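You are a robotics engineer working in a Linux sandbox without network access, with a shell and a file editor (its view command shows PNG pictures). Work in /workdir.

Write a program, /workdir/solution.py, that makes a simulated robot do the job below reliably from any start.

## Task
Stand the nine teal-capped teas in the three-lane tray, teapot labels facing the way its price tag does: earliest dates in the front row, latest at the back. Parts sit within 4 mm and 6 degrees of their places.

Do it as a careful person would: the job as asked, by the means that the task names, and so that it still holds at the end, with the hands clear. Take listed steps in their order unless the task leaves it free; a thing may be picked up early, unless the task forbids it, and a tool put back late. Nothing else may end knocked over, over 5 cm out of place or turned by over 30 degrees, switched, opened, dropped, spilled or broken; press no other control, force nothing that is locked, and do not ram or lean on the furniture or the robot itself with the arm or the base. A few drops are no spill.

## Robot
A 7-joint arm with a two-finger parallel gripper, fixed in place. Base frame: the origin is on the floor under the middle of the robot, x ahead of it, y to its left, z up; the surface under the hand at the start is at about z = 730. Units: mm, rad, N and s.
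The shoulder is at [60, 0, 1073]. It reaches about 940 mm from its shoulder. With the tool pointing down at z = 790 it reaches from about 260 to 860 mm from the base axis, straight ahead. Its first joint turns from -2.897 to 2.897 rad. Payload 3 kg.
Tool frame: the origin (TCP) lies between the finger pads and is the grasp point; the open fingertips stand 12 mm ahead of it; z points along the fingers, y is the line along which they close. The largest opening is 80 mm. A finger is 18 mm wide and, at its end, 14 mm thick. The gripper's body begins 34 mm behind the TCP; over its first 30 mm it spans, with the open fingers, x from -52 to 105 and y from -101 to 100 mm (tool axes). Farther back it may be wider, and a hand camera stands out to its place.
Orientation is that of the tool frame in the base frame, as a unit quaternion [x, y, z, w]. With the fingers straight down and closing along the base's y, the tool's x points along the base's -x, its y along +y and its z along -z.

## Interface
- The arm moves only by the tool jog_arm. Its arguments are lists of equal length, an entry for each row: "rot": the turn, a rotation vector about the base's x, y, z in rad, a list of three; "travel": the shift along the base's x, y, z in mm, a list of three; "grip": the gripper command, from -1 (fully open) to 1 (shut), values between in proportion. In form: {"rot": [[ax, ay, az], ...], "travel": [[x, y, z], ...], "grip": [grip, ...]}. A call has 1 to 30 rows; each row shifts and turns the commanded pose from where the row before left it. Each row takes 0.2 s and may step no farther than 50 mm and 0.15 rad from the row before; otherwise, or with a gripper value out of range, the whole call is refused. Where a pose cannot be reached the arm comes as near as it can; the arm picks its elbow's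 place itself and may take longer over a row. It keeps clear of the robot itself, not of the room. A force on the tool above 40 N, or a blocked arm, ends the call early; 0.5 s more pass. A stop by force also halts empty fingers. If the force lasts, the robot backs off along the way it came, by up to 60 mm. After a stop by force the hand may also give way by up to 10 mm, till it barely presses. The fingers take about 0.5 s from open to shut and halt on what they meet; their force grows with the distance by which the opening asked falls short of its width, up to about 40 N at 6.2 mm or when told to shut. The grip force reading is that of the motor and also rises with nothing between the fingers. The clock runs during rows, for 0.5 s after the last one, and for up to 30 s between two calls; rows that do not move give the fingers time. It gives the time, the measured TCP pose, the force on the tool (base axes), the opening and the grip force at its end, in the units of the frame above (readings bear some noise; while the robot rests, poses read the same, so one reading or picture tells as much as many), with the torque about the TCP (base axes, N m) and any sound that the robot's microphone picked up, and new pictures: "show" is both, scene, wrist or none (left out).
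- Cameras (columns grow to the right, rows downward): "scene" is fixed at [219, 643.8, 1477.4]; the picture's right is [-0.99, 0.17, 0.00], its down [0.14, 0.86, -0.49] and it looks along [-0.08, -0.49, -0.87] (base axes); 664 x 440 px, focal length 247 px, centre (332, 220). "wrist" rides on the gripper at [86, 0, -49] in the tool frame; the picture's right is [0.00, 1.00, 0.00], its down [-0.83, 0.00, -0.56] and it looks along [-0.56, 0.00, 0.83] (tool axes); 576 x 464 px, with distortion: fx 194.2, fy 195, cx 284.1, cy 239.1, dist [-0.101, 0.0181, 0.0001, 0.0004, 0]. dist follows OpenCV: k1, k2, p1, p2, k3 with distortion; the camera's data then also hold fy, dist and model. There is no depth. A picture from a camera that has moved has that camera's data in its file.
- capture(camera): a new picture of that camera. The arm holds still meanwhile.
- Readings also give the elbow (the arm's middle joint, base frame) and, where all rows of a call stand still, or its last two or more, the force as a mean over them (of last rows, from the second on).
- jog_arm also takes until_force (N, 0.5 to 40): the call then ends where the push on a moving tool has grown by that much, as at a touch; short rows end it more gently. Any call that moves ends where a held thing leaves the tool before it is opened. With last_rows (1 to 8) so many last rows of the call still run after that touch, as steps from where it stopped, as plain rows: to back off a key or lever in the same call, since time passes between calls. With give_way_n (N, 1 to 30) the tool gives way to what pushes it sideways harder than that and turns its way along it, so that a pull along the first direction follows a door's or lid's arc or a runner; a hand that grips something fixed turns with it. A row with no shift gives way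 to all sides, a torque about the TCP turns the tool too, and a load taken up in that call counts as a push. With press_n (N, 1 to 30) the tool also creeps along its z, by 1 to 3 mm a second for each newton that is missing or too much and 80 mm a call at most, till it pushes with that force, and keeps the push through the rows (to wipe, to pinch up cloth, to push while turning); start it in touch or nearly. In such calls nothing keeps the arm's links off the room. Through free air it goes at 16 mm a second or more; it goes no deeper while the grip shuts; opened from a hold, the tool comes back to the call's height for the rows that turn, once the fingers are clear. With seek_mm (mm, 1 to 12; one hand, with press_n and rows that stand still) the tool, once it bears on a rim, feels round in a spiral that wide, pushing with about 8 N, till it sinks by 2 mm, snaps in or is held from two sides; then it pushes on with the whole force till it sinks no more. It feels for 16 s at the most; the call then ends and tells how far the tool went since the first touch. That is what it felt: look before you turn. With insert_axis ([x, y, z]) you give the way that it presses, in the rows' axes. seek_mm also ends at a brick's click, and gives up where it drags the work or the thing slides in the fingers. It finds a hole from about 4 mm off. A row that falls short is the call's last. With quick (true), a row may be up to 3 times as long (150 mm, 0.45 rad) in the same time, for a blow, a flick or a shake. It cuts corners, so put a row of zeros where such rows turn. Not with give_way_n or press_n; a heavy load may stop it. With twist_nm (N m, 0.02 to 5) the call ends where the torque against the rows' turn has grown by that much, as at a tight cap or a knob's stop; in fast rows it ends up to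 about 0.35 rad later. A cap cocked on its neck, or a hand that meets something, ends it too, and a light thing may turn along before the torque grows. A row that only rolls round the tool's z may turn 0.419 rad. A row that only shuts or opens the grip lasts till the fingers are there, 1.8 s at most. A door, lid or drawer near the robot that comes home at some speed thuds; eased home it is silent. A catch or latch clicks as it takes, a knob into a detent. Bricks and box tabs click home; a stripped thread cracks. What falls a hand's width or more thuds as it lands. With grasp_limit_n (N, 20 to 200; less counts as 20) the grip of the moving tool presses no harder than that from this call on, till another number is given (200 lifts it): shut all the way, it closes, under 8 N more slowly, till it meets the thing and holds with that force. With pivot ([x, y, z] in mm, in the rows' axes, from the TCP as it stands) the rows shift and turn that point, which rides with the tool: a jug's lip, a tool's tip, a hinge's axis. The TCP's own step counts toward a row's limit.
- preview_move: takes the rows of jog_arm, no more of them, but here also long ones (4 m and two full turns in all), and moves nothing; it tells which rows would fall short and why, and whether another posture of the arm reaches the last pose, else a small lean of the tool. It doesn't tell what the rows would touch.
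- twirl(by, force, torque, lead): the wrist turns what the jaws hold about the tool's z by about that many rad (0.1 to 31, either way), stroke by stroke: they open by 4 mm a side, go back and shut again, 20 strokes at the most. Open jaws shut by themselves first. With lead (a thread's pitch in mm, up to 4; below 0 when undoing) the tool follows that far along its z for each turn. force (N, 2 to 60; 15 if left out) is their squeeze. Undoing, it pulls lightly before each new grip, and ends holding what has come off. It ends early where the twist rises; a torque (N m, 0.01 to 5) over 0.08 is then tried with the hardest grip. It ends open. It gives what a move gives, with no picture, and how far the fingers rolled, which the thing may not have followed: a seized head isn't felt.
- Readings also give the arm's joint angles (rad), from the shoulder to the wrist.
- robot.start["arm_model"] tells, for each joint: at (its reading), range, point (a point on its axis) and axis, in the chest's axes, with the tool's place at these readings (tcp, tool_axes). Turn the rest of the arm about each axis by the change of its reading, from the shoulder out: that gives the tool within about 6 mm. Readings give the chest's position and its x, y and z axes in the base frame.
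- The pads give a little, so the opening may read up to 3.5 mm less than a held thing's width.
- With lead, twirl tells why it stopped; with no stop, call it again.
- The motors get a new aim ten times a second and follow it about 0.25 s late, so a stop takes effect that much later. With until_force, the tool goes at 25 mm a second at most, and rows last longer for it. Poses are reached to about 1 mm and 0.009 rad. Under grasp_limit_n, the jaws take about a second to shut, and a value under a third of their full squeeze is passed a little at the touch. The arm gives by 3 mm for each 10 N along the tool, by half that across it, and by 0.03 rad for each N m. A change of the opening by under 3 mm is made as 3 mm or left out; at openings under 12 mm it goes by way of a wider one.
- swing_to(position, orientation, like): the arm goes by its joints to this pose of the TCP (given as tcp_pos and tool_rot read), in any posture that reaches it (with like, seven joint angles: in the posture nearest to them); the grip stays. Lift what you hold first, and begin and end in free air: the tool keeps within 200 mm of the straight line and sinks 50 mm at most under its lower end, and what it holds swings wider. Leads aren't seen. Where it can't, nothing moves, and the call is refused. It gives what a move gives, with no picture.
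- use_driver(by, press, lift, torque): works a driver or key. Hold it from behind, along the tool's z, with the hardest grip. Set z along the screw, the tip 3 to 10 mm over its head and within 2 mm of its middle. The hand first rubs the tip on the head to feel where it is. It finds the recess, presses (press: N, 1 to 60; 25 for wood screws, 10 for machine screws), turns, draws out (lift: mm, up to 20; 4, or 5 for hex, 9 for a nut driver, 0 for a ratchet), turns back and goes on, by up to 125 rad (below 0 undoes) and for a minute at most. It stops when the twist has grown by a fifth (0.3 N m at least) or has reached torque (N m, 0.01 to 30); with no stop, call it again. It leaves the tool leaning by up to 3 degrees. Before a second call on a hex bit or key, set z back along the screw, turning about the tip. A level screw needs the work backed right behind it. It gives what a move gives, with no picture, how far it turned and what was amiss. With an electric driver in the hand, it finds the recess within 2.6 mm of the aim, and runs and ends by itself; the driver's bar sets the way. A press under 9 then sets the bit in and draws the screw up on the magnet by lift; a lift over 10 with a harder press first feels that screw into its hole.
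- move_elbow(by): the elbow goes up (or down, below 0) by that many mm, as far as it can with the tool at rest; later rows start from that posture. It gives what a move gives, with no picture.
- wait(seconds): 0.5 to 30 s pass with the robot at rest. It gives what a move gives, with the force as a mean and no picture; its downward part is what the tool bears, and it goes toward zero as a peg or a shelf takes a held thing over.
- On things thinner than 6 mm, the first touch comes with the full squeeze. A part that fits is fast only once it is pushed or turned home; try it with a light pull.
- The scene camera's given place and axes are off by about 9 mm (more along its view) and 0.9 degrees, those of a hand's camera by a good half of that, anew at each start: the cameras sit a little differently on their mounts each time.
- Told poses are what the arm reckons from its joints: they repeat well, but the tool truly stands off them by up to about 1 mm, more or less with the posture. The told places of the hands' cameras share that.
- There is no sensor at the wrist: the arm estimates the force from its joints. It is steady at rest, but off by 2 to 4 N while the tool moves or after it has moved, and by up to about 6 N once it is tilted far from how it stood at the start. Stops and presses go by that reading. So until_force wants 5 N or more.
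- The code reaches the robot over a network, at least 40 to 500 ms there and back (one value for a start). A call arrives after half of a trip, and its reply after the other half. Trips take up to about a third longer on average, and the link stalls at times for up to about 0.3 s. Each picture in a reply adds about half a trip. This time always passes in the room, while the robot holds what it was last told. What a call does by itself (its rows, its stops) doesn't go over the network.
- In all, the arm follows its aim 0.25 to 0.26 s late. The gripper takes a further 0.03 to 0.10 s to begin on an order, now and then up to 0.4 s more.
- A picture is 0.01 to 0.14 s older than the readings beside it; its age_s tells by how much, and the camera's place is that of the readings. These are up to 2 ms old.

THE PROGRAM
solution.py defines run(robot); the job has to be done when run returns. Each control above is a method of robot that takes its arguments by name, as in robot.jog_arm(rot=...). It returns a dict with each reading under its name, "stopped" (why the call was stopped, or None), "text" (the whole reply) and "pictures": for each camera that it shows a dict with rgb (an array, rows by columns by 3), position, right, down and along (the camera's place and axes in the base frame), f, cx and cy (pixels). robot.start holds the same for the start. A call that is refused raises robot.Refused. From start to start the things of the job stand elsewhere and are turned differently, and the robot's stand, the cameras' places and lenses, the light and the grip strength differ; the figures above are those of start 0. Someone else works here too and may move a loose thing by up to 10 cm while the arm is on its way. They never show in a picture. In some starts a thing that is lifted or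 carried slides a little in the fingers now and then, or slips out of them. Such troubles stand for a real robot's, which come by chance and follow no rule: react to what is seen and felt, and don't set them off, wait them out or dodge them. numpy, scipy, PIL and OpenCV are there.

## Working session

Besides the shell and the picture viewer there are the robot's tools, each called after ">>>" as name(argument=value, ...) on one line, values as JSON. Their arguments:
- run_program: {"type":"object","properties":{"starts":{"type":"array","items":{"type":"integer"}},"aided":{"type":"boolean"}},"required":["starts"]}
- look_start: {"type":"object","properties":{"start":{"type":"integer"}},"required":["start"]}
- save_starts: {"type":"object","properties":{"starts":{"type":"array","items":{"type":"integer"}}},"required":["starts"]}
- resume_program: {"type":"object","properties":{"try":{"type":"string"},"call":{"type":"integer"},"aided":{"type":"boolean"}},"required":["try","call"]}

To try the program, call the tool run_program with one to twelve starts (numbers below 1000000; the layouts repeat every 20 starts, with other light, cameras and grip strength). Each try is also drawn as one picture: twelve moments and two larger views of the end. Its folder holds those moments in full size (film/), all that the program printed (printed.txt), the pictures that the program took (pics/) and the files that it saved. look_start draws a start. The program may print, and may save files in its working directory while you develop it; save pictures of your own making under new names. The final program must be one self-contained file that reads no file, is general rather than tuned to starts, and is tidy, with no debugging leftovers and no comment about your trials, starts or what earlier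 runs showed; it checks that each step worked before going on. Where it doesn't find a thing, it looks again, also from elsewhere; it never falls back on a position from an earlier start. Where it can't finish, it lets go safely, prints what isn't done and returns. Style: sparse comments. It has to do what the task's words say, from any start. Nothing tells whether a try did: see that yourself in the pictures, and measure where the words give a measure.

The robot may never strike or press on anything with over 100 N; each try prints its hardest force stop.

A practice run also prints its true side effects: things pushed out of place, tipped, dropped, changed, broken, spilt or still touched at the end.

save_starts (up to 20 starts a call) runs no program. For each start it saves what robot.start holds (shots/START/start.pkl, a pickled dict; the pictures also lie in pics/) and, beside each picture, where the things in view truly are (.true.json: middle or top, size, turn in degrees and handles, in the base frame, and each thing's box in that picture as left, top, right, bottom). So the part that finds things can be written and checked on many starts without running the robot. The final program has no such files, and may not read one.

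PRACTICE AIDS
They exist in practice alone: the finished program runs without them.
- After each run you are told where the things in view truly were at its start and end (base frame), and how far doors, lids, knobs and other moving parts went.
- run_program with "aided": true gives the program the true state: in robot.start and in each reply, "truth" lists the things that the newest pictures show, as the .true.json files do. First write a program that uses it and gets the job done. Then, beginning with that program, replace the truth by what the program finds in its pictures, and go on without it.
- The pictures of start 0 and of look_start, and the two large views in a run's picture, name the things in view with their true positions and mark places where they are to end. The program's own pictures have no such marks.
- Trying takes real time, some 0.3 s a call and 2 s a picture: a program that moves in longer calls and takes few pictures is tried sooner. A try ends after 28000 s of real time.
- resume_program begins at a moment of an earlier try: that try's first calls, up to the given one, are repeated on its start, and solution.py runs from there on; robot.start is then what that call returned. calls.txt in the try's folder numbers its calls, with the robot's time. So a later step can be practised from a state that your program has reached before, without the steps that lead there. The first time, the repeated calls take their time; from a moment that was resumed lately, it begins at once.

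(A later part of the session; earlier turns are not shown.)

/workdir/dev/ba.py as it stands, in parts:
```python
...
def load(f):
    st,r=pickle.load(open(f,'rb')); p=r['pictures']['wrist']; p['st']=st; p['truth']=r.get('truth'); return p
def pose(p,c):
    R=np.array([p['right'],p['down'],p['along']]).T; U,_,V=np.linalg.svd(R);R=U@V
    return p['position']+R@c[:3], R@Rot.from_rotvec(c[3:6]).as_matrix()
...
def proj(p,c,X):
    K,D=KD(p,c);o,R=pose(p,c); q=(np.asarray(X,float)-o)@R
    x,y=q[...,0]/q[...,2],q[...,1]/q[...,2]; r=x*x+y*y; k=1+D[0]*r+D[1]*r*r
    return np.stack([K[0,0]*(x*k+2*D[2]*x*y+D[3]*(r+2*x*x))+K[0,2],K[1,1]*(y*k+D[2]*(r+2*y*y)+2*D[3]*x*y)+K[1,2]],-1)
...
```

View /workdir/dev/m.png

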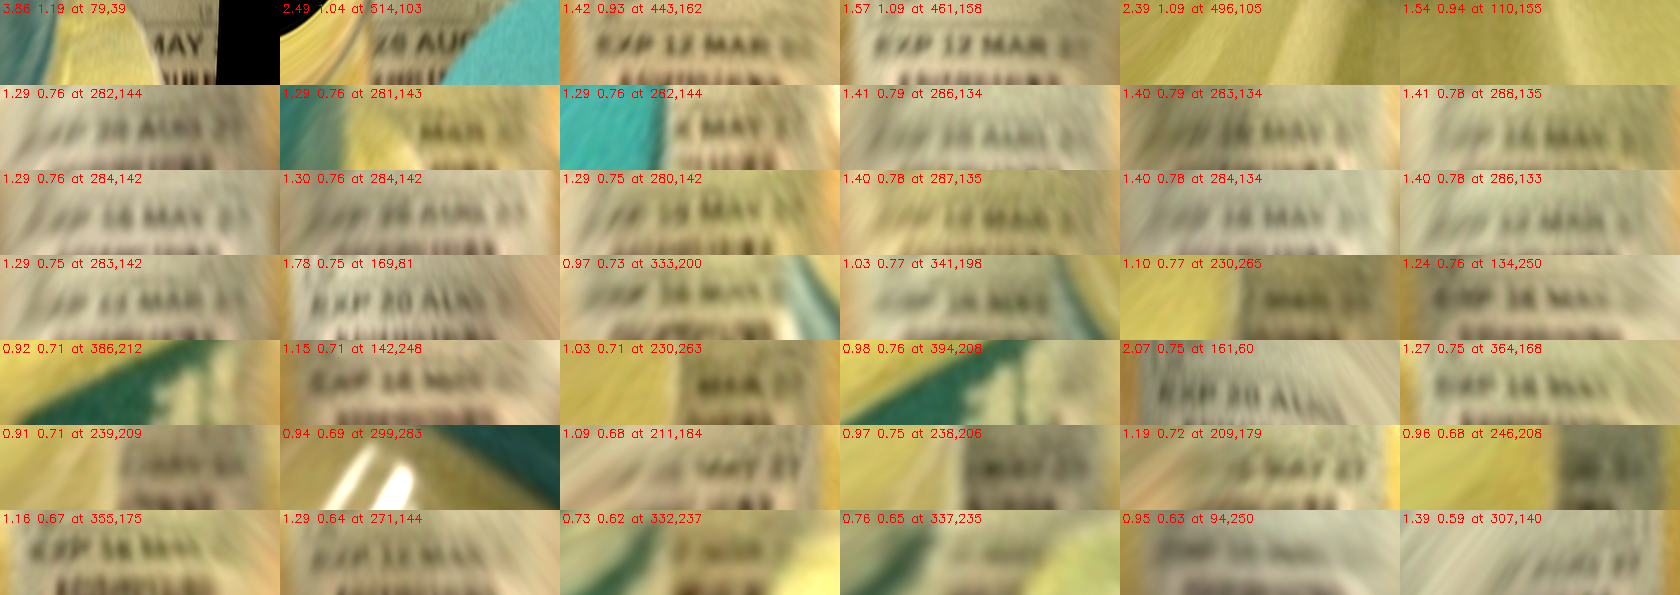

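View /workdir/dev/m2.png

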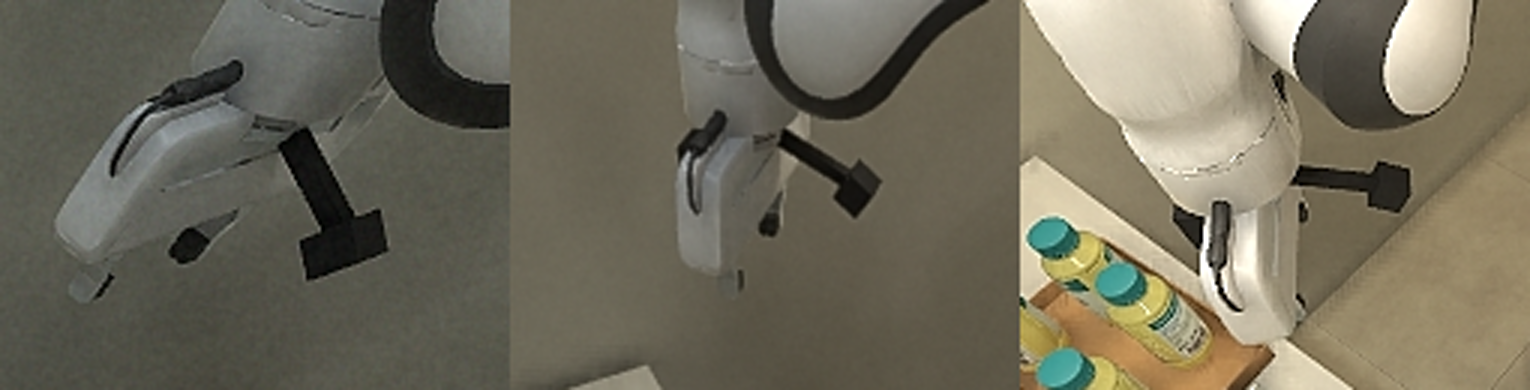

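```bash
cd /workdir; cat > dev/col.py <<'E'
import sys,json; sys.path.insert(0,'dev')
from ba import *
np.set_printoptions(suppress=True,precision=2,linewidth=200)
seen={}
for s in (10,9,18,12):
    D=f'runs/005_start{s}/';c=np.load(D+'c.npy');S={}
    for f in sorted(glob.glob(D+'*.pkl')):
        if f.endswith('y.pkl'):continue
        p=load(f);o,R=pose(p,c)
        for t in p['truth']: seen[t['name']]=(t['size'],t['foot_top_z'])
        if f[-6] not in 'dp':continue
        b=min([t for t in p['truth'] if t['name']=='teal-capped tea bottle'],key=lambda t:np.linalg.norm(np.array(t['centre'])-p['st']['tcp_pos']))
        im=p['rgb'].astype(float);m=im[:300].reshape(-1,3);ok=(m.min(1)>.7*m.max(1))&(m.max(1)<250);m=m[ok];m=m[m[:,1]>np.percentile(m[:,1],70)];w=np.median(m/m[:,1:2],0)
        S.setdefault('wb',[]).append(w*np.median(m[:,1]));im/=w
        for nm,ths,z,r in[('cap',range(0,360,30),142,19.3),('top',[0,90,180,270],149.5,10),('band',[-55,0,55,140,180,220],102.5,28.2),('paper',[-45,45,200,220],78,28.2),('paperlow',[-55,55,137,223],35,28.2),('tea',[80,100,115,-80,-100,-115],80,28.2),('tealow',[80,100,115,-80,-100,-115],35,28.2),('pot',[0,10,-10],62,28.2),('case',range(0,360,30),0,38)]:
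            for th in ths:
                a=np.radians(th+b['yaw']-90);n=np.array([np.cos(a),np.sin(a),0]);X=np.array([*b['centre'][:2],734+z])+r*n
                v=o-X;v[2]=0
                if v@n/np.linalg.norm(v)<.5:continue
                u,v=np.round(proj(p,c,X)).astype(int)
                if 0<=u<576 and 0<=v<400:S.setdefault(nm,[]).append(im[v,u])
    print(s)
    for k,v in S.items():
        v=np.array(v);q=[8,50,92];print(' ',k,'G',np.percentile(v[:,1],q).round(),'R/G',np.percentile(v[:,0]/v[:,1],q),'B/G',np.percentile(v[:,2]/v[:,1],q))
print(seen)
D='runs/005_start18/';c=np.load(D+'c.npy');o=[]
y,x=np.meshgrid(np.arange(600,-750,-1.5),np.arange(1150,250,-1.5))
for n in('002s','007s'):
    p=load(D+n+'.pkl');uv=proj(p,c,np.stack([x,y,0*x+730],-1)).astype(np.float32);im=cv2.remap(p['rgb'],uv[...,0],uv[...,1],1)
    im[((x%100<1.5)&(y%9<1.5))|((y%100<1.5)&(x%9<1.5))]=(255,0,0);o.append(im)
cv2.imwrite('dev/m.png',np.hstack(o)[:,:,::-1])
E
python3 dev/col.py
```

```text
10
  wb G [111. 130. 156.] R/G [1.07 1.08 1.09] B/G [0.85 0.87 0.88]
  cap G [37. 47. 61.] R/G [0.39 0.45 0.6 ] B/G [0.9  0.99 1.04]
  top G [58. 73. 92.] R/G [0.4  0.49 0.68] B/G [1.04 1.07 1.11]
  band G [36. 50. 72.] R/G [0.53 0.7  0.91] B/G [0.64 0.77 0.92]
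  paperlow G [ 48.  72. 101.] R/G [0.42 1.01 1.05] B/G [0.76 0.9  1.  ]
  tea G [ 75.  88. 103.] R/G [1.02 1.04 1.12] B/G [0.53 0.63 0.74]
  tealow G [55. 64. 78.] R/G [1.09 1.16 1.21] B/G [0.52 0.64 0.82]
  case G [40. 55. 75.] R/G [0.99 1.33 1.39] B/G [0.52 0.65 0.75]
  paper G [ 64.  78. 110.] R/G [0.69 0.97 1.  ] B/G [0.76 0.93 1.03]
  pot G [41. 54. 74.] R/G [0.98 1.03 1.1 ] B/G [0.92 1.   1.08]
9
  wb G [140. 155. 170.] R/G [1.03 1.04 1.05] B/G [0.86 0.88 0.89]
  cap G [43. 55. 71.] R/G [0.43 0.48 0.59] B/G [0.89 0.96 1.03]
  top G [ 70.  88. 101.] R/G [0.42 0.54 0.67] B/G [1.03 1.07 1.09]
  band G [ 52.  70. 100.] R/G [0.72 0.9  0.98] B/G [0.62 0.7  0.81]
  paper G [ 57.  92. 112.] R/G [0.55 0.97 1.01] B/G [0.79 0.91 0.99]
  paperlow G [ 61.  91. 126.] R/G [0.95 1.01 1.05] B/G [0.75 0.88 0.94]
  tea G [ 82. 102. 123.] R/G [1.02 1.05 1.12] B/G [0.48 0.62 0.72]
  tealow G [72. 81. 94.] R/G [1.13 1.2  1.24] B/G [0.55 0.65 0.74]
  case G [42. 62. 97.] R/G [0.83 1.32 1.38] B/G [0.53 0.64 0.85]
  pot G [ 57.  74. 116.] R/G [0.9  0.97 1.05] B/G [0.89 0.98 1.29]
18
  wb G [136. 152. 167.] R/G [1.07 1.08 1.09] B/G [0.84 0.87 0.88]
  cap G [41. 50. 67.] R/G [0.4  0.47 0.63] B/G [0.89 0.98 1.05]
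  top G [69. 79. 92.] R/G [0.42 0.55 0.63] B/G [1.04 1.09 1.12]
  band G [ 54.  80. 100.] R/G [0.74 0.93 1.01] B/G [0.6  0.7  0.77]
  paperlow G [ 56.  86. 121.] R/G [0.96 0.99 1.04] B/G [0.74 0.91 0.99]
  tea G [ 79.  98. 114.] R/G [1.02 1.05 1.1 ] B/G [0.53 0.63 0.76]
  tealow G [63. 76. 86.] R/G [1.06 1.16 1.26] B/G [0.53 0.66 0.85]
  case G [42. 63. 87.] R/G [0.99 1.32 1.39] B/G [0.54 0.65 0.75]
  paper G [ 54.  94. 113.] R/G [0.61 0.97 1.  ] B/G [0.81 0.93 1.01]
  pot G [ 60.  78. 103.] R/G [0.96 1.   1.05] B/G [0.94 0.98 1.06]
12
  wb G [162. 172. 195.] R/G [1.03 1.04 1.05] B/G [0.9  0.91 0.92]
  cap G [50. 62. 76.] R/G [0.41 0.5  0.63] B/G [0.91 0.99 1.04]
  top G [ 86. 100. 117.] R/G [0.43 0.51 0.66] B/G [1.04 1.08 1.11]
  band G [ 55.  96. 115.] R/G [0.64 0.96 1.03] B/G [0.58 0.72 0.84]
  paperlow G [ 71. 102. 121.] R/G [0.87 1.02 1.05] B/G [0.78 0.91 0.96]
  tea G [105. 115. 133.] R/G [1.03 1.06 1.12] B/G [0.54 0.6  0.74]
  tealow G [ 82.  91. 102.] R/G [1.11 1.19 1.24] B/G [0.54 0.65 0.84]
  case G [54. 73. 98.] R/G [0.75 1.33 1.39] B/G [0.55 0.66 0.92]
  paper G [ 58.  99. 133.] R/G [0.55 0.97 1.01] B/G [0.79 0.93 1.02]
  pot G [ 79. 103. 119.] R/G [0.98 1.01 1.05] B/G [0.87 0.97 0.99]
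{'teal-capped tea bottle': ([58.0, 56.0, 146.0], [739.0, 885.0]), 'teal bottle cap': ([40.0, 39.0, 16.0], [867.0, 884.0]), 'three-lane tray': ([198.0, 198.0, 46.0], [730.0, 776.0]), 'front stop': ([58.0, 17.0, 52.0], [730.0, 782.0]), 'shallow tea case': ([270.0, 180.0, 26.0], [730.0, 756.0]), 'green lane tag': ([58.0, 7.0, 38.0], [738.0, 776.0]), 'red lane tag': ([58.0, 7.0, 38.0], [738.0, 776.0]), 'yellow lane tag': ([58.0, 7.0, 38.0], [738.0, 776.0]), 'tag rack': ([250.0, 44.0, 18.0], [730.0, 748.0]), 'shelf divider': ([20.0, 150.0, 60.0], [730.0, 790.0]), 'pusher track': ([40.0, 150.0, 58.0], [730.0, 788.0])}
```

View /workdir/dev/m.png

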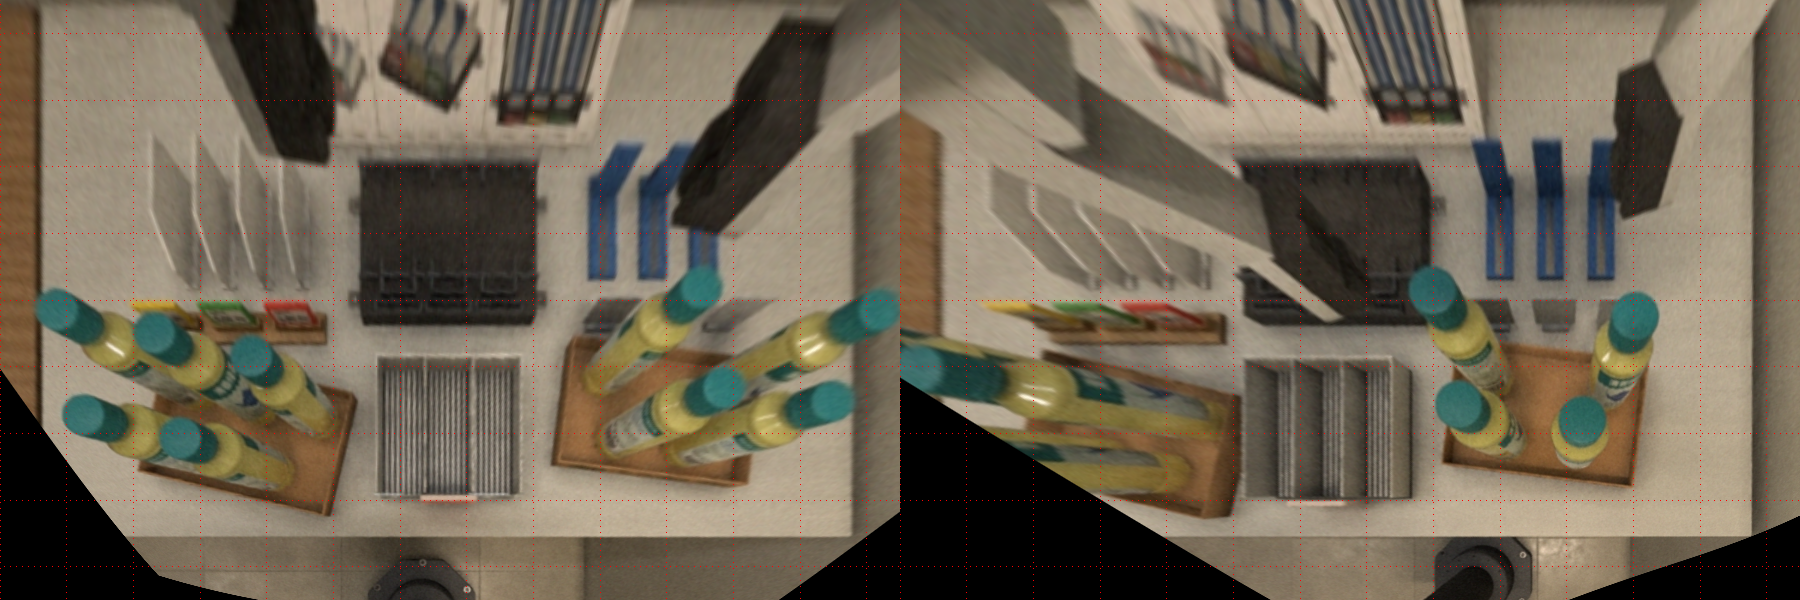

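```bash
cd /workdir; mkdir -p parts; cat > parts/a_view.py <<'E'
"""Stand nine teas in the three-lane tray, labels to the front, sorted by expiry date."""
from dataclasses import dataclass, field, replace
from functools import lru_cache
from itertools import combinations, product

import cv2
import numpy as np
from scipy.optimize import least_squares
from scipy.spatial.transform import Rotation

COUNT = 9
TABLE = 730.0
UP = np.array([0.0, 0.0, 1.0])

# Bottle, in mm from its foot; its x axis points through the teapot label.
HEIGHT, BODY_R, LABEL_R = 149.5, 28.8, 28.2
CAP_R, CAP_LOW, CAP_MID = 19.3, 129.5, 139.5
LABEL_LOW, LABEL_TOP, FRONT_BAND, BACK_BAND = 24.0, 104.5, 82.0, 92.0
FRONT_HALF, BACK_HALF = np.radians(65.0), np.radians(51.0)
POT_Z, POT_HALF_HEIGHT, POT_HALF = 57.0, 11.5, np.radians(25.5)
HULL = np.array([(18, 29), (36, 30), (54, 30), (72, 30), (88, 30), (100, 30), (120, 20), (139, 22)], float)

# Tray, in mm from the middle of its floor; x runs across the lanes, y away from the price tag.
TRAY_FLOOR, WALL_HEIGHT, HALF_LENGTH = 8.8, 31.0, 91.3
LANE_PITCH, ROW_PITCH, RIB_PITCH = 64.7, 60.3, 8.0
RIBS = np.array([lane * LANE_PITCH + k * RIB_PITCH for lane in (-1, 0, 1) for k in range(-3, 4)])
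WALLS = LANE_PITCH * np.array([-1.5, -0.5, 0.5, 1.5])


# ---------------------------------------------------------------- geometry

def norm(v):
    return np.linalg.norm(v, axis=-1)


def unit(v):
    return v / (norm(v)[..., None] + 1e-12)


def wrap(angle):
    return (angle + np.pi) % (2 * np.pi) - np.pi


def xyz(x, y, z):
    return np.stack(np.broadcast_arrays(x, y, z), -1).astype(float)


def ring(angle, radius=1.0, z=0.0):
    return xyz(radius * np.cos(angle), radius * np.sin(angle), z)


def at_height(point, z):
    return np.array([point[0], point[1], z])


def apart(a, b):
    return norm((a - b)[..., :2])


def heading(v):
    return np.arctan2(v[..., 1], v[..., 0])


def turn(rotvec):
    return cv2.Rodrigues(np.asarray(rotvec, float))[0]


def rotvec(matrix):
    return Rotation.from_matrix(matrix).as_rotvec()


def swing(a, b):
    """The shortest rotation vector that takes direction a to direction b."""
    axis = np.cross(a, b)
    return unit(axis) * np.arctan2(norm(axis), a @ b)


@dataclass(frozen=True, eq=False)
class Pose:
    p: np.ndarray
    R: np.ndarray

    def __call__(self, points):
        return np.asarray(points, float) @ self.R.T + self.p

    def __matmul__(self, other):
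        return Pose(self(other.p), self.R @ other.R)

    def local(self, points):
        return (points - self.p) @ self.R

    def inverse(self):
        return Pose(-self.p @ self.R, self.R.T)

    def moved(self, shift, rotation=(0, 0, 0), about=None):
        about, R = self.p if about is None else about, turn(rotation)
        return Pose(about + R @ (self.p - about) + shift, R @ self.R)

    @property
    def yaw(self):
        return heading(self.R[:, 0])

    @property
    def axis(self):
        return self.R[:, 2]


def upright(point, yaw=0.0):
    return Pose(np.array(point, float), turn(UP * yaw))


def cap_of(pose):
    return pose(UP * CAP_MID)


def hull_of(bottles):
    """Centres and radii of balls that fill these bottle poses."""
    centres = np.reshape([pose(HULL[:, :1] * UP) for pose in bottles], (-1, 3))
    return centres, np.tile(HULL[:, 1], len(bottles))


def hidden(points, eye, bottles):
    ray = eye - points
    blocked = np.zeros(ray.shape[:-1], bool)
    for centre, radius in zip(*hull_of(bottles)):
        offset = centre - points
        along = np.clip((offset * ray).sum(-1) / (ray * ray).sum(-1), 0, 1)
        blocked |= norm(offset - along[..., None] * ray) < radius + 1.5
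    return blocked


# ---------------------------------------------------------------- pictures

class View:
    """A picture with its camera model and colour channels."""

    def __init__(self, picture, mount, tool=None, opening=80.0):
        axes = np.array([picture["right"], picture["down"], picture["along"]], float).T
        self.told = Pose(np.array(picture["position"], float), Rotation.from_matrix(axes).as_matrix())
        self.focal = np.array([picture["f"], picture.get("fy", picture["f"])])
        self.centre = np.array([picture["cx"], picture["cy"]])
        self.dist = picture.get("dist", np.zeros(5))
        self.size = np.array(picture["rgb"].shape[1::-1])
        self.tool = tool
        self.set_mount(mount)
        self.free = self._hand_mask(opening)
        r, g, b = cv2.split(self._balanced(np.asarray(picture["rgb"], np.float32)))
        self.grey = 0.3 * r + 0.59 * g + 0.11 * b
        self.cool = np.minimum(g, b) - r - 1.5 * np.maximum(b - 1.15 * g, 0)
        r, g, b, cool = (cv2.GaussianBlur(c, (0, 0), 0.8) for c in (r, g, b, self.cool))
        level = np.maximum(r, g) + 10
        self.teal = cool / level
        self.yellow = (g - b - np.abs(r - g)) / level
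        self.red = (r - g - np.abs(g - b)) / level

    def set_mount(self, mount):
        self.camera = self.told @ Pose(mount[:3], turn(mount[3:]))

    def _hand_mask(self, opening):
        free = np.zeros(self.size[::-1], np.uint8)
        free[3:-3, 3:-3] = 1
        if self.tool is not None:
            free[int(self.project(self.tool([24, 0, -34]))[1]):] = 0
            for side, (tip, root) in product((-1, 1), (((0, 15, 13), (0, 20, -10)), ((6, 20, -8), (14, 42, -38)))):
                corners = [(x, side * (opening / 2 + y), z) for x in (-11, 11) for *ys, z in (tip, root) for y in ys]
                cv2.fillConvexPoly(free, cv2.convexHull(self.project(self.tool(corners)).astype(np.int32)), 0)
        return free.astype(np.float32)

    def _balanced(self, rgb):
        pixels = rgb[self.free > 0][::7] + 1
        pale = pixels[pixels.min(1) >= min(0.7, np.median(pixels.min(1) / pixels.max(1))) * pixels.max(1)]
        white = np.median(pale[pale[:, 1] >= np.percentile(pale[:, 1], 60)], 0)
        return rgb * (150 / white)

    def pixel(self, q):
        """Pixels of points that are given in the camera's axes."""
        k1, k2, p1, p2, k3 = self.dist
        depth = np.maximum(q[..., 2], 0.2 * norm(q[..., :2]) + 1e-6)
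        x, y = q[..., 0] / depth, q[..., 1] / depth
        r2 = x * x + y * y
        k = 1 + r2 * (k1 + r2 * (k2 + r2 * k3))
        bent = [x * k + 2 * p1 * x * y + p2 * (r2 + 2 * x * x), y * k + p1 * (r2 + 2 * y * y) + 2 * p2 * x * y]
        return np.stack(bent, -1) * self.focal + self.centre

    def project(self, points):
        return self.pixel(self.camera.local(points))

    def sample(self, channel, points, method=cv2.INTER_LINEAR):
        return pick(channel, self.project(points), method)

    def sees(self, points, bottles=()):
        return (self.sample(self.free, points) > 0.99) & ~hidden(points, self.camera.p, bottles)


def pick(channel, pixels, method=cv2.INTER_LINEAR):
    grid = pixels.astype(np.float32).reshape(-1, pixels.shape[-2] if pixels.ndim > 1 and pixels.size else 1, 2)
    values = cv2.remap(channel, grid, None, method) if grid.size else np.zeros(0)
    return values.reshape(pixels.shape[:-1])


def blur(image, sigma):
    return cv2.GaussianBlur(image.astype(np.float32), (0, 0), sigma)


def plane(frame, half, step):
    ticks = np.arange(-half, half + step / 2, step)
    return frame(xyz(*np.meshgrid(ticks, ticks), 0))


class Edges:
    """Model edges (point, tangent, outward) matched to the nearest fall of a channel in a view."""

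    def __init__(self, view, pose, model, channel, reach, least):
        points, tangents, outward = model
        pixels = view.project(pose(points))
        normals = unit(view.project(pose(points + 0.5 * tangents)) - pixels)[:, ::-1] * [1, -1]
        normals *= np.sign(((view.project(pose(points + 0.5 * outward)) - pixels) * normals).sum(1))[:, None]
        steps = np.arange(-reach - 2, reach + 2.1, 0.5)
        line = pixels[:, None] + steps[:, None] * normals[:, None]
        side = normals[:, None, ::-1] * [1, -1]
        profile = sum(pick(channel, line + k * side) for k in (-1, 0, 1)) / 3
        fall = (profile[:, :-6] + profile[:, 1:-5] - profile[:, 5:-1] - profile[:, 6:]) / 2
        before, peak, after = fall[:, :-2], fall[:, 1:-1], fall[:, 2:]
        offsets = steps[4:-4]
        merit = np.where((peak >= before) & (peak > after) & (peak > least), peak, 0)
        best = np.arange(len(points)), (merit * (1 - 0.5 * (offsets / reach) ** 2)).argmax(1)
        bend = np.minimum(before[best] - 2 * peak[best] + after[best], -1e-6)
        offset = offsets[best[1]] + 0.25 * (before[best] - after[best]) / bend
        found = merit[best] > 0
        self.view, self.sought = view, len(points)
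        self.points, self.normals = points[found], normals[found]
        self.pixels = (pixels + offset[:, None] * normals)[found]

    def errors(self, pose):
        return ((self.view.project(pose(self.points)) - self.pixels) * self.normals).sum(1)


def soften(errors):
    return np.sign(errors) * np.sqrt(np.log1p((errors / 0.6) ** 2))


def fit_pose(find_edges, start, spread, reaches, about=None, axes=np.eye(3)):
    """Refine a pose within its spread (3 shifts, 3 turns); gives the pose and the share of edges that agree."""
    def pose_at(x):
        return start.moved(axes @ (x * spread)[:3], axes @ (x * spread)[3:], about)

    def errors(x):
        pose = pose_at(x)
        return np.concatenate([e.errors(pose) for e in edges])

    x = np.zeros(6)
    for reach in reaches:
        edges = find_edges(pose_at(x), reach)
        if sum(len(e.points) for e in edges) < 8:
            return start, 0.0
        scale = max(1.0, reach / 3)
        x = least_squares(lambda x: np.r_[soften(errors(x) / scale), x], x, ftol=1e-3, max_nfev=20).x
    return pose_at(x), (np.abs(errors(x)) < 1.2).sum() / sum(e.sought for e in edges)


def select(model, keep):
    return [part[keep] for part in model]


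def join(*models):
    return [np.concatenate(parts) for parts in zip(*(np.broadcast_arrays(*model) for model in models))]


E
cat > parts/b_bottle.py <<'E'
# ---------------------------------------------------------------- finding bottles

def cap_edges(view, pose, reach, others=()):
    eye = pose.local(view.camera.p)
    angles = np.linspace(0, 2 * np.pi, 40, endpoint=False)
    facing = ring(angles) @ eye > CAP_R
    parts = []
    for z, up, radius in ((HEIGHT, 1, CAP_R - 0.5), (CAP_LOW, -1, CAP_R)):
        rim = angles[facing != ((eye[2] - z) * up > 0)]
        parts.append((ring(rim, radius, z), ring(rim + np.pi / 2), ring(rim, 1, up)))
    for side in (-1, 1):
        if norm(eye[:2]) > 3 * CAP_R:
            angle = heading(eye) + side * np.arccos(CAP_R / norm(eye[:2]))
            parts.append((ring(angle, CAP_R, np.linspace(CAP_LOW + 4, HEIGHT - 3, 4)), UP, ring(angle)))
    model = join(*parts)
    seen = view.sees(pose(model[0] + 2 * model[2]), others)
    return Edges(view, pose, select(model, seen), view.cool, reach, 6)


def label_edges(view, pose, reach, others=()):
    borders = []
    for middle, half, band in ((0, FRONT_HALF, FRONT_BAND), (np.pi, BACK_HALF, BACK_BAND)):
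        for side in (-1, 1):
            angle = middle + side * half
            borders.append((ring(angle, LABEL_R, np.arange(LABEL_LOW + 4, 100, 3)), UP, side * ring(angle + np.pi / 2)))
        arc = middle + np.arange(0.08 - half, half - 0.07, 0.1)
        borders += [(ring(arc, LABEL_R, z), ring(arc + np.pi / 2), -UP) for z in (LABEL_LOW, band)]
    t = np.radians(np.r_[-50:61:10, 120:161:10, 200:231:10])
    arc, z = POT_HALF * np.cos(t), POT_Z + POT_HALF_HEIGHT * np.sin(t)
    pot = ring(arc, LABEL_R, z), ring(arc + np.pi / 2, -np.sin(t), np.cos(t)), -ring(arc + np.pi / 2, np.cos(t), np.sin(t))
    eye, edges = pose.local(view.camera.p), []
    for model, channel, least in ((join(*borders), view.cool, 4), (pot, view.grey, 8)):
        flat = model[0] * [1, 1, 0]
        facing = (unit(flat) * unit(eye - model[0])).sum(1) > 0.14
        edges.append(Edges(view, pose, select(model, facing & view.sees(pose(model[0]), others)), channel, reach, least))
    return edges


def fit_bottle(views, start, spread, others=(), reaches=(5, 3), axes=np.eye(3)):
    def find_edges(pose, reach):
        return [e for v in views for e in [cap_edges(v, pose, reach, others)] + label_edges(v, pose, reach, others)]
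    return fit_pose(find_edges, start, np.array(spread), reaches, cap_of(start), axes)


def fit_cap(view, start, reaches=(6, 3, 2)):
    spread = np.array([20, 20, 8, 0, 0, 0])
    return fit_pose(lambda pose, reach: [cap_edges(view, pose, reach)], start, spread, reaches)


def cap_in_sight(view, pose, others=()):
    rim = pose(ring(np.arange(8) * np.pi / 4, CAP_R + 3, HEIGHT))
    return unit(view.camera.p - cap_of(pose))[2] > 0.5 and view.sees(rim, others).all()


def teal_discs(view):
    """Rough poses of standing bottles, from teal patches that are as large as a cap."""
    step = 3.0
    half = min(1.9 * (view.camera.p[2] - TABLE - CAP_MID), 1100)
    grid = plane(upright(at_height(view.camera.p, TABLE + 5 + CAP_MID)), half, step)
    teal = view.sample(((view.teal > 0.2) * view.free).astype(np.float32), grid)
    score = blur(teal, 10 / step)
    peaks = (score > 0.7) & (score >= cv2.dilate(score, np.ones((15, 15))))
    return [upright(point - UP * CAP_MID) for point in grid[peaks]]


def standing_caps(view):
    caps = []
    for rough in teal_discs(view):
        if cap_in_sight(view, rough):
            pose, support = fit_cap(view, rough)
            if support > 0.65 and -25 < pose.p[2] - TABLE < 40 and all(apart(pose.p, c.p) > 30 for c in caps):
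                caps.append(pose)
    return caps


def group_sightings(views, radius):
    """Lists of (view, pose) that show the same standing bottle."""
    groups = []
    for view in views:
        for pose in standing_caps(view):
            gaps = [apart(np.mean([p.p for _, p in group], 0), pose.p) for group in groups]
            if gaps and min(gaps) < radius:
                groups[np.argmin(gaps)].append((view, pose))
            else:
                groups.append([(view, pose)])
    return groups


def label_turn(views, pose, others=()):
    """The turn about the bottle's own axis that lays the label pattern best on what is seen."""
    angles, z = np.meshgrid(np.radians(np.arange(0, 360, 3)), np.arange(LABEL_LOW + 6, LABEL_TOP - 3, 3))
    points, normals = pose(ring(angles, LABEL_R, z)), ring(angles) @ pose.R.T
    front, back = np.abs(wrap(angles)) < FRONT_HALF, np.abs(wrap(angles - np.pi)) < BACK_HALF
    pattern = np.where(front | back, -0.07, -0.4)
    pattern[(front & (z > FRONT_BAND)) | (back & (z > BACK_BAND))] = 0.15
    pattern[np.hypot(wrap(angles) / POT_HALF, (z - POT_Z) / POT_HALF_HEIGHT) < 1] = 0.03
    total, weights = np.zeros(z.shape), np.full(z.shape, 1e-9)
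    for view in views:
        ray = view.camera.p - points
        weight = np.clip((unit(ray) * normals).sum(-1) - 0.12, 0, 1) / norm(ray) * view.sees(points, others)
        total += weight * view.sample(view.teal, points)
        weights += weight
    misfit = [(weights * np.minimum(np.abs(total / weights - np.roll(pattern, k, 1)), 0.35) ** 2).sum()
              for k in range(z.shape[1])]
    return angles[0, np.argmin(misfit)]


def standing_bottles(views):
    rough = []
    for group in sorted(group_sightings(views, 14), key=len, reverse=True):
        pose = upright(np.median([p.p for _, p in group], 0))
        expected = sum(cap_in_sight(view, pose, rough) for view in views)
        if len(group) >= max(2, 0.5 * expected) and all(apart(pose.p, other.p) > 45 for other in rough):
            rough.append(pose)
    bottles = []
    for pose in rough:
        others = [other for other in rough if other is not pose]
        near = sorted(views, key=lambda view: norm(view.camera.p - pose.p) + 1e3 * (not view.sees(cap_of(pose))))[:6]
        pose = upright(pose.p, label_turn(near, pose, others))
        bottles.append(fit_bottle(near, pose, (5, 5, 5, 0, 0, 0.2), others)[0])
    return bottles


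E
cat > parts/c_tray.py <<'E'
# ---------------------------------------------------------------- finding the tray

def tray_edges(view, pose, reach, bottles=()):
    across, along = np.eye(3)[:2]
    x, y = (a.ravel() for a in np.meshgrid(RIBS, (-75, -38, 0, 38, 75)))
    grooves = (RIBS + RIB_PITCH / 2).reshape(3, -1)[:, :-1].ravel()
    model = join(*[(xyz(x + side * RIB_PITCH / 4, y, 0), along, side * across) for side in (-1, 1)],
                 (xyz(RIBS, -HALF_LENGTH, 0), across, -along), (xyz(grooves, HALF_LENGTH, 0), across, -along))
    points, eye = model[0], pose.local(view.camera.p)
    rim = points + (eye - points) * WALL_HEIGHT / eye[2]
    in_lane = np.abs(rim[:, 0] - np.round(points[:, 0] / LANE_PITCH) * LANE_PITCH) < LANE_PITCH / 2 - 4
    behind_tag = (rim[:, 1] < -HALF_LENGTH) & (np.abs(rim[:, 0]) < 45)
    seen = in_lane & ~behind_tag & (rim[:, 1] < HALF_LENGTH) & (norm(eye - points) < 400)
    return Edges(view, pose, select(model, seen & view.sees(pose(points), bottles)), view.grey, reach, 6)


def fit_tray(views, start, bottles=()):
    def find_edges(pose, reach):
        return [tray_edges(view, pose, reach, bottles) for view in views]
    return fit_pose(find_edges, start, np.array([2, 2, 0.5, 0, 0, 0.01]), (2, 2))


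def top_view(views, grid, bottles):
    """Fine detail in a level plane, averaged over the views that see it."""
    total, count = 0.0, 0.5
    for view in views:
        grey = view.sample(view.grey, grid)
        seen = cv2.erode(view.sees(grid, bottles).astype(np.float32), np.ones((5, 5)))
        total = total + seen * np.clip(grey / (blur(grey, 4) + 5) - 1, -0.3, 0.3)
        count = count + seen
    return (total / count).astype(np.float32)


def striped_patch(views, centre):
    """Middle and direction of the largest patch of parallel stripes at the height of the tray's floor."""
    step = 1.5
    grid = plane(upright(at_height(centre, TABLE + TRAY_FLOOR)), 540, step)
    tensor = 0
    for view in views:
        grey = view.sample(view.grey, grid)
        ripple = np.clip((blur(grey, 0.7) - blur(grey, 1.8)) / (blur(grey, 6) + 20), -0.08, 0.08)
        slope = cv2.Scharr(ripple, -1, 1, 0) + 1j * cv2.Scharr(ripple, -1, 0, 1)
        tensor = tensor + slope ** 2 * cv2.erode(view.sample(view.free, grid), np.ones((7, 7)))
    tensor = blur(tensor.real, 45 / step) + 1j * blur(tensor.imag, 45 / step)
    best = np.unravel_index(np.abs(tensor).argmax(), tensor.shape)
    return upright(grid[best], np.angle(tensor[best]) / 2)


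def find_tray(views, centre, bottles):
    x, y = np.meshgrid(np.arange(-112, 113), np.arange(-112, 113))

    def lines(places, half_width):
        drawn = (np.abs(x[..., None] - places).min(-1) <= half_width) & (np.abs(y) < HALF_LENGTH)
        return blur(drawn, 0.8) - blur(drawn, 4)

    patch, ribs, walls, matches = striped_patch(views, centre), lines(RIBS, 2), lines(WALLS, 1.5), []
    for twist in np.radians([-2, -1, 0, 1, 2]):
        frame = patch.moved(0, UP * twist)
        grid = plane(frame, 192, 1.0)
        score = cv2.matchTemplate(top_view(views, grid, bottles), ribs, cv2.TM_CCOEFF_NORMED)
        score += cv2.matchTemplate(top_view(views, grid + UP * WALL_HEIGHT, bottles), walls, cv2.TM_CCOEFF_NORMED)
        _, best, _, (column, row) = cv2.minMaxLoc(score)
        matches.append((best, Pose(grid[row + 112, column + 112], frame.R)))
    score, pose = max(matches, key=lambda match: match[0])
    tag = xyz(*np.meshgrid(np.arange(-30, 31, 6), -HALF_LENGTH - 10, np.arange(8, 33, 4))).reshape(-1, 3)
    ways = [pose, pose.moved(0, UP * np.pi)]
    red = [sum((view.sample(view.red, way(tag)) > 0.3).mean() for view in views) for way in ways]
    pose, support = fit_tray(views, ways[np.argmax(red)], bottles)
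    DEBUG('tray', score, red, support)
    return pose if score > 0.4 and support > 0.5 and max(red) > 0.3 + 2 * min(red) else None


def calibrate(views, mount, tray=None):
    """How the hand camera truly sits: the offset under which all views agree on the caps and the tray."""
    groups = [group for group in group_sightings(views, 14 if tray else 36) if len(group) > 2]
    things = [upright(np.median([p.p for _, p in group], 0)) for group in groups]
    edges = [[cap_edges(view, pose, 2) for view, pose in group] for group in groups]
    if tray:
        edges.append([tray_edges(view, fit_tray([view], tray, things)[0], 2, things) for view in views])
        things.append(upright(at_height(tray.p, TABLE + TRAY_FLOOR), tray.yaw))
    first = 6 + 4 * len(things)
    spread = np.r_[4, 4, 7, [0.01] * 3, [20, 20, 20, 0.05] * len(things), ([0.25] * 3 + [0.0007] * 3) * len(views)]
    if tray:
        spread[first - 2] = 0.5

    def errors(x):
        value = x * spread
        for view, wobble in zip(views, value[first:].reshape(-1, 6)):
            view.set_mount(value[:6] + wobble)
        poses = [thing.moved(v[:3], UP * v[3]) for thing, v in zip(things, value[6:first].reshape(-1, 4))]
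        return np.concatenate([0.5 * soften(e.errors(pose) / scale) for pose, own in zip(poses, edges) for e in own] + [x])

    x = np.r_[mount, np.zeros(len(spread) - 6)] / spread
    for scale in (2, 1) if tray else (10, 2):
        x = least_squares(errors, x, ftol=1e-4, max_nfev=15).x
    DEBUG('calib', (x * spread)[:6], 'wobble', np.abs((x * spread)[first:].reshape(-1, 6)).max(0), len(groups))
    for view in views:
        view.set_mount((x * spread)[:6])
    return (x * spread)[:6]


E
cat > dev/lib.py <<'E'
import glob,pickle,time,sys,numpy as np
np.set_printoptions(suppress=True,precision=4,linewidth=200)
def DEBUG(*a): print('   #',*a)
for f in sorted(glob.glob('/workdir/parts/*.py')): exec(compile(open(f).read(),f,'exec'))
def loadv(f,mount=np.zeros(6)):
    st,r=pickle.load(open(f,'rb'))
    v=View(r['pictures']['wrist'],mount,Pose(np.array(st['tcp_pos']),Rotation.from_quat(st['tool_rot']).as_matrix()),st['opening'])
    v.rgb=r['pictures']['wrist']['rgb'];v.truth=r.get('truth',[]);v.st=st;v.name=f
    v.B=[upright([*t['centre'][:2],t['foot_top_z'][0]],np.radians(t['yaw']-90)) for t in v.truth if t['name']=='teal-capped tea bottle']
    return v
E
cat > dev/t1.py <<'E'
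exec(open('dev/lib.py').read())
for s in (10,9,18,12):
    D=f'runs/005_start{s}/';V=[loadv(f) for f in sorted(glob.glob(D+'*s.pkl'))]
    print(s,np.load(D+'c.npy'));t=time.time()
    m=calibrate(V,np.zeros(6));print(time.time()-t)
    B=standing_bottles(V);print(time.time()-t)
    T=find_tray(V,np.mean([b.p for b in B],0),B);print(time.time()-t)
    m=calibrate(V,m,T);T,su=fit_tray(V,T,B);B=standing_bottles(V);print(time.time()-t)
    print('tray',T([0,-3.8,0]),np.degrees(T.yaw),su,[t['centre'] for v in V for t in v.truth if t['name']=='three-lane tray'][:1])
    E=[]
    for b in B:
        t=min(V[0].B,key=lambda t:norm(t.p-b.p));E.append([*(b.p-t.p),np.degrees(wrap(b.yaw-t.yaw))])
    print(np.round(E,1).T)
E
python3 dev/t1.py
```

```text
10 [ 0.8971  1.5422 -1.3881 -0.007  -0.0039 -0.0025]
   # calib [ 0.8876 -0.9647  1.7653 -0.0062 -0.0053 -0.0032] wobble [0.0611 0.0873 0.0851 0.0001 0.0002 0.0001] 8
1.675729751586914
3.5265238285064697
   # tray 1.0262250900268555 [np.float64(0.0), np.float64(0.0)] 0.9030769230769231
76.603098154068
   # calib [ 0.8883 -1.0598  1.9492 -0.0061 -0.0053 -0.0033] wobble [0.06   0.0895 0.0861 0.0001 0.0002 0.0001] 8Traceback (most recent call last):
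  File "/workdir/dev/t1.py", line 8, in <module>
    m=calibrate(V,m,T);T,su=fit_tray(V,T,B);B=standing_bottles(V);print(time.time()-t)
                            ~~~~~~~~^^^^^^^
  File "/workdir/parts/c_tray.py", line 20, in fit_tray
    return fit_pose(find_edges, start, np.array([2, 2, 0.5, 0, 0, 0.01]), (2, 2))
  File "/workdir/parts/a_view.py", line 253, in fit_pose
    edges = find_edges(pose_at(x), reach)
                       ~~~~~~~^^^
  File "/workdir/parts/a_view.py", line 245, in pose_at
    return start.moved(axes @ (x * spread)[:3], axes @ (x * spread)[3:], about)
           ^^^^^^^^^^^
AttributeError: 'NoneType' object has no attribute 'moved'
```

```bash
cd /workdir; python3 - <<'E'
import re
s=open('parts/a_view.py').read()
a=s.index('def hidden');b=s.index('# ---------------------------------------------------------------- pictures')
s=s[:a]+'''def hidden(points, eye, bottles):
    rays, lengths = unit(points - eye).astype(np.float32), norm(points - eye).astype(np.float32)
    centres, radii = hull_of(bottles)
    along = rays @ (centres - eye).T.astype(np.float32)
    grazing = np.sqrt(np.maximum(norm(centres - eye) ** 2 - (radii + 1.5) ** 2, 0)).astype(np.float32)
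    return ((along > grazing) & (grazing < lengths[..., None])).any(-1)


'''+s[b:]
open('parts/a_view.py','w').write(s)
E
cat >> dev/lib.py <<'E'
def draw(v,edges=(),pts=(),k=2):
    im=cv2.resize(v.rgb*(0.5+0.5*v.free[...,None]),None,fx=k,fy=k,interpolation=cv2.INTER_CUBIC).clip(0,255).astype(np.uint8)
    def dot(u,c): cv2.circle(im,tuple(np.round((u+.5)*k-.5).astype(int).tolist()),1,c,-1)
    for e,pose in edges:
        for u,r in zip(e.pixels,e.errors(pose)): dot(u,(255,255,0) if abs(r)<1.2 else (255,0,0))
    for p in pts:
        for u in v.project(np.reshape(p,(-1,3))): dot(u,(255,0,255))
    return im
def save(ims,cols,name='dev/m.png'):
    ims=list(ims)
    while len(ims)%cols: ims.append(ims[0]*0)
    cv2.imwrite(name,np.vstack([np.hstack(ims[i:i+cols]) for i in range(0,len(ims),cols)])[:,:,::-1])
E
cat > dev/t2.py <<'E'
exec(open('dev/lib.py').read())
D='runs/005_start10/';V=[loadv(f,np.load(D+'c.npy')) for f in sorted(glob.glob(D+'*s.pkl'))]
ims=[]
for v in V:
    C=standing_caps(v);R=teal_discs(v)
    print([(round(fit_cap(v,r)[1],2),int(fit_cap(v,r)[0].p[2]),int(cap_in_sight(v,r))) for r in R].__repr__().replace('np.float64',''),v.red.max())
    ims.append(draw(v,[(cap_edges(v,c,2),c) for c in C],[cap_of(r) for r in R],1.1)[:440])
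save(ims,3)
E
python3 dev/t2.py
```

```text
[((1.0), 719, 1), ((1.0), 728, 1), ((1.0), 723, 1)] 0.55486053
[((1.0), 719, 1), ((1.0), 719, 0), ((1.0), 729, 1), ((0.98), 719, 1), ((1.0), 730, 1), ((0.92), 732, 1), ((0.9), 721, 1), ((0.94), 726, 1), ((0.9), 727, 1)] 0.6086942
[((1.0), 732, 1), ((1.0), 725, 1), ((1.0), 731, 1), ((1.0), 730, 1), ((0.94), 727, 1)] 0.5209512
[((1.0), 728, 1), ((1.0), 733, 1), ((0.96), 726, 1), ((1.0), 731, 1), ((0.96), 724, 0)] 0.6052759
[] 0.5325199
[((0.98), 731, 0), ((1.0), 732, 1), ((0.98), 730, 0), ((1.0), 731, 1), ((0.92), 731, 0)] 0.5391769
[((1.0), 731, 1), ((1.0), 727, 1), ((1.0), 731, 1), ((0.98), 729, 1)] 0.5443426
[((1.0), 725, 1), ((1.0), 726, 0), ((1.0), 728, 1), ((1.0), 735, 1)] 0.14259101
[] 0.6260007
[((0.98), 730, 0), ((0.98), 732, 0)] 0.5729618
```

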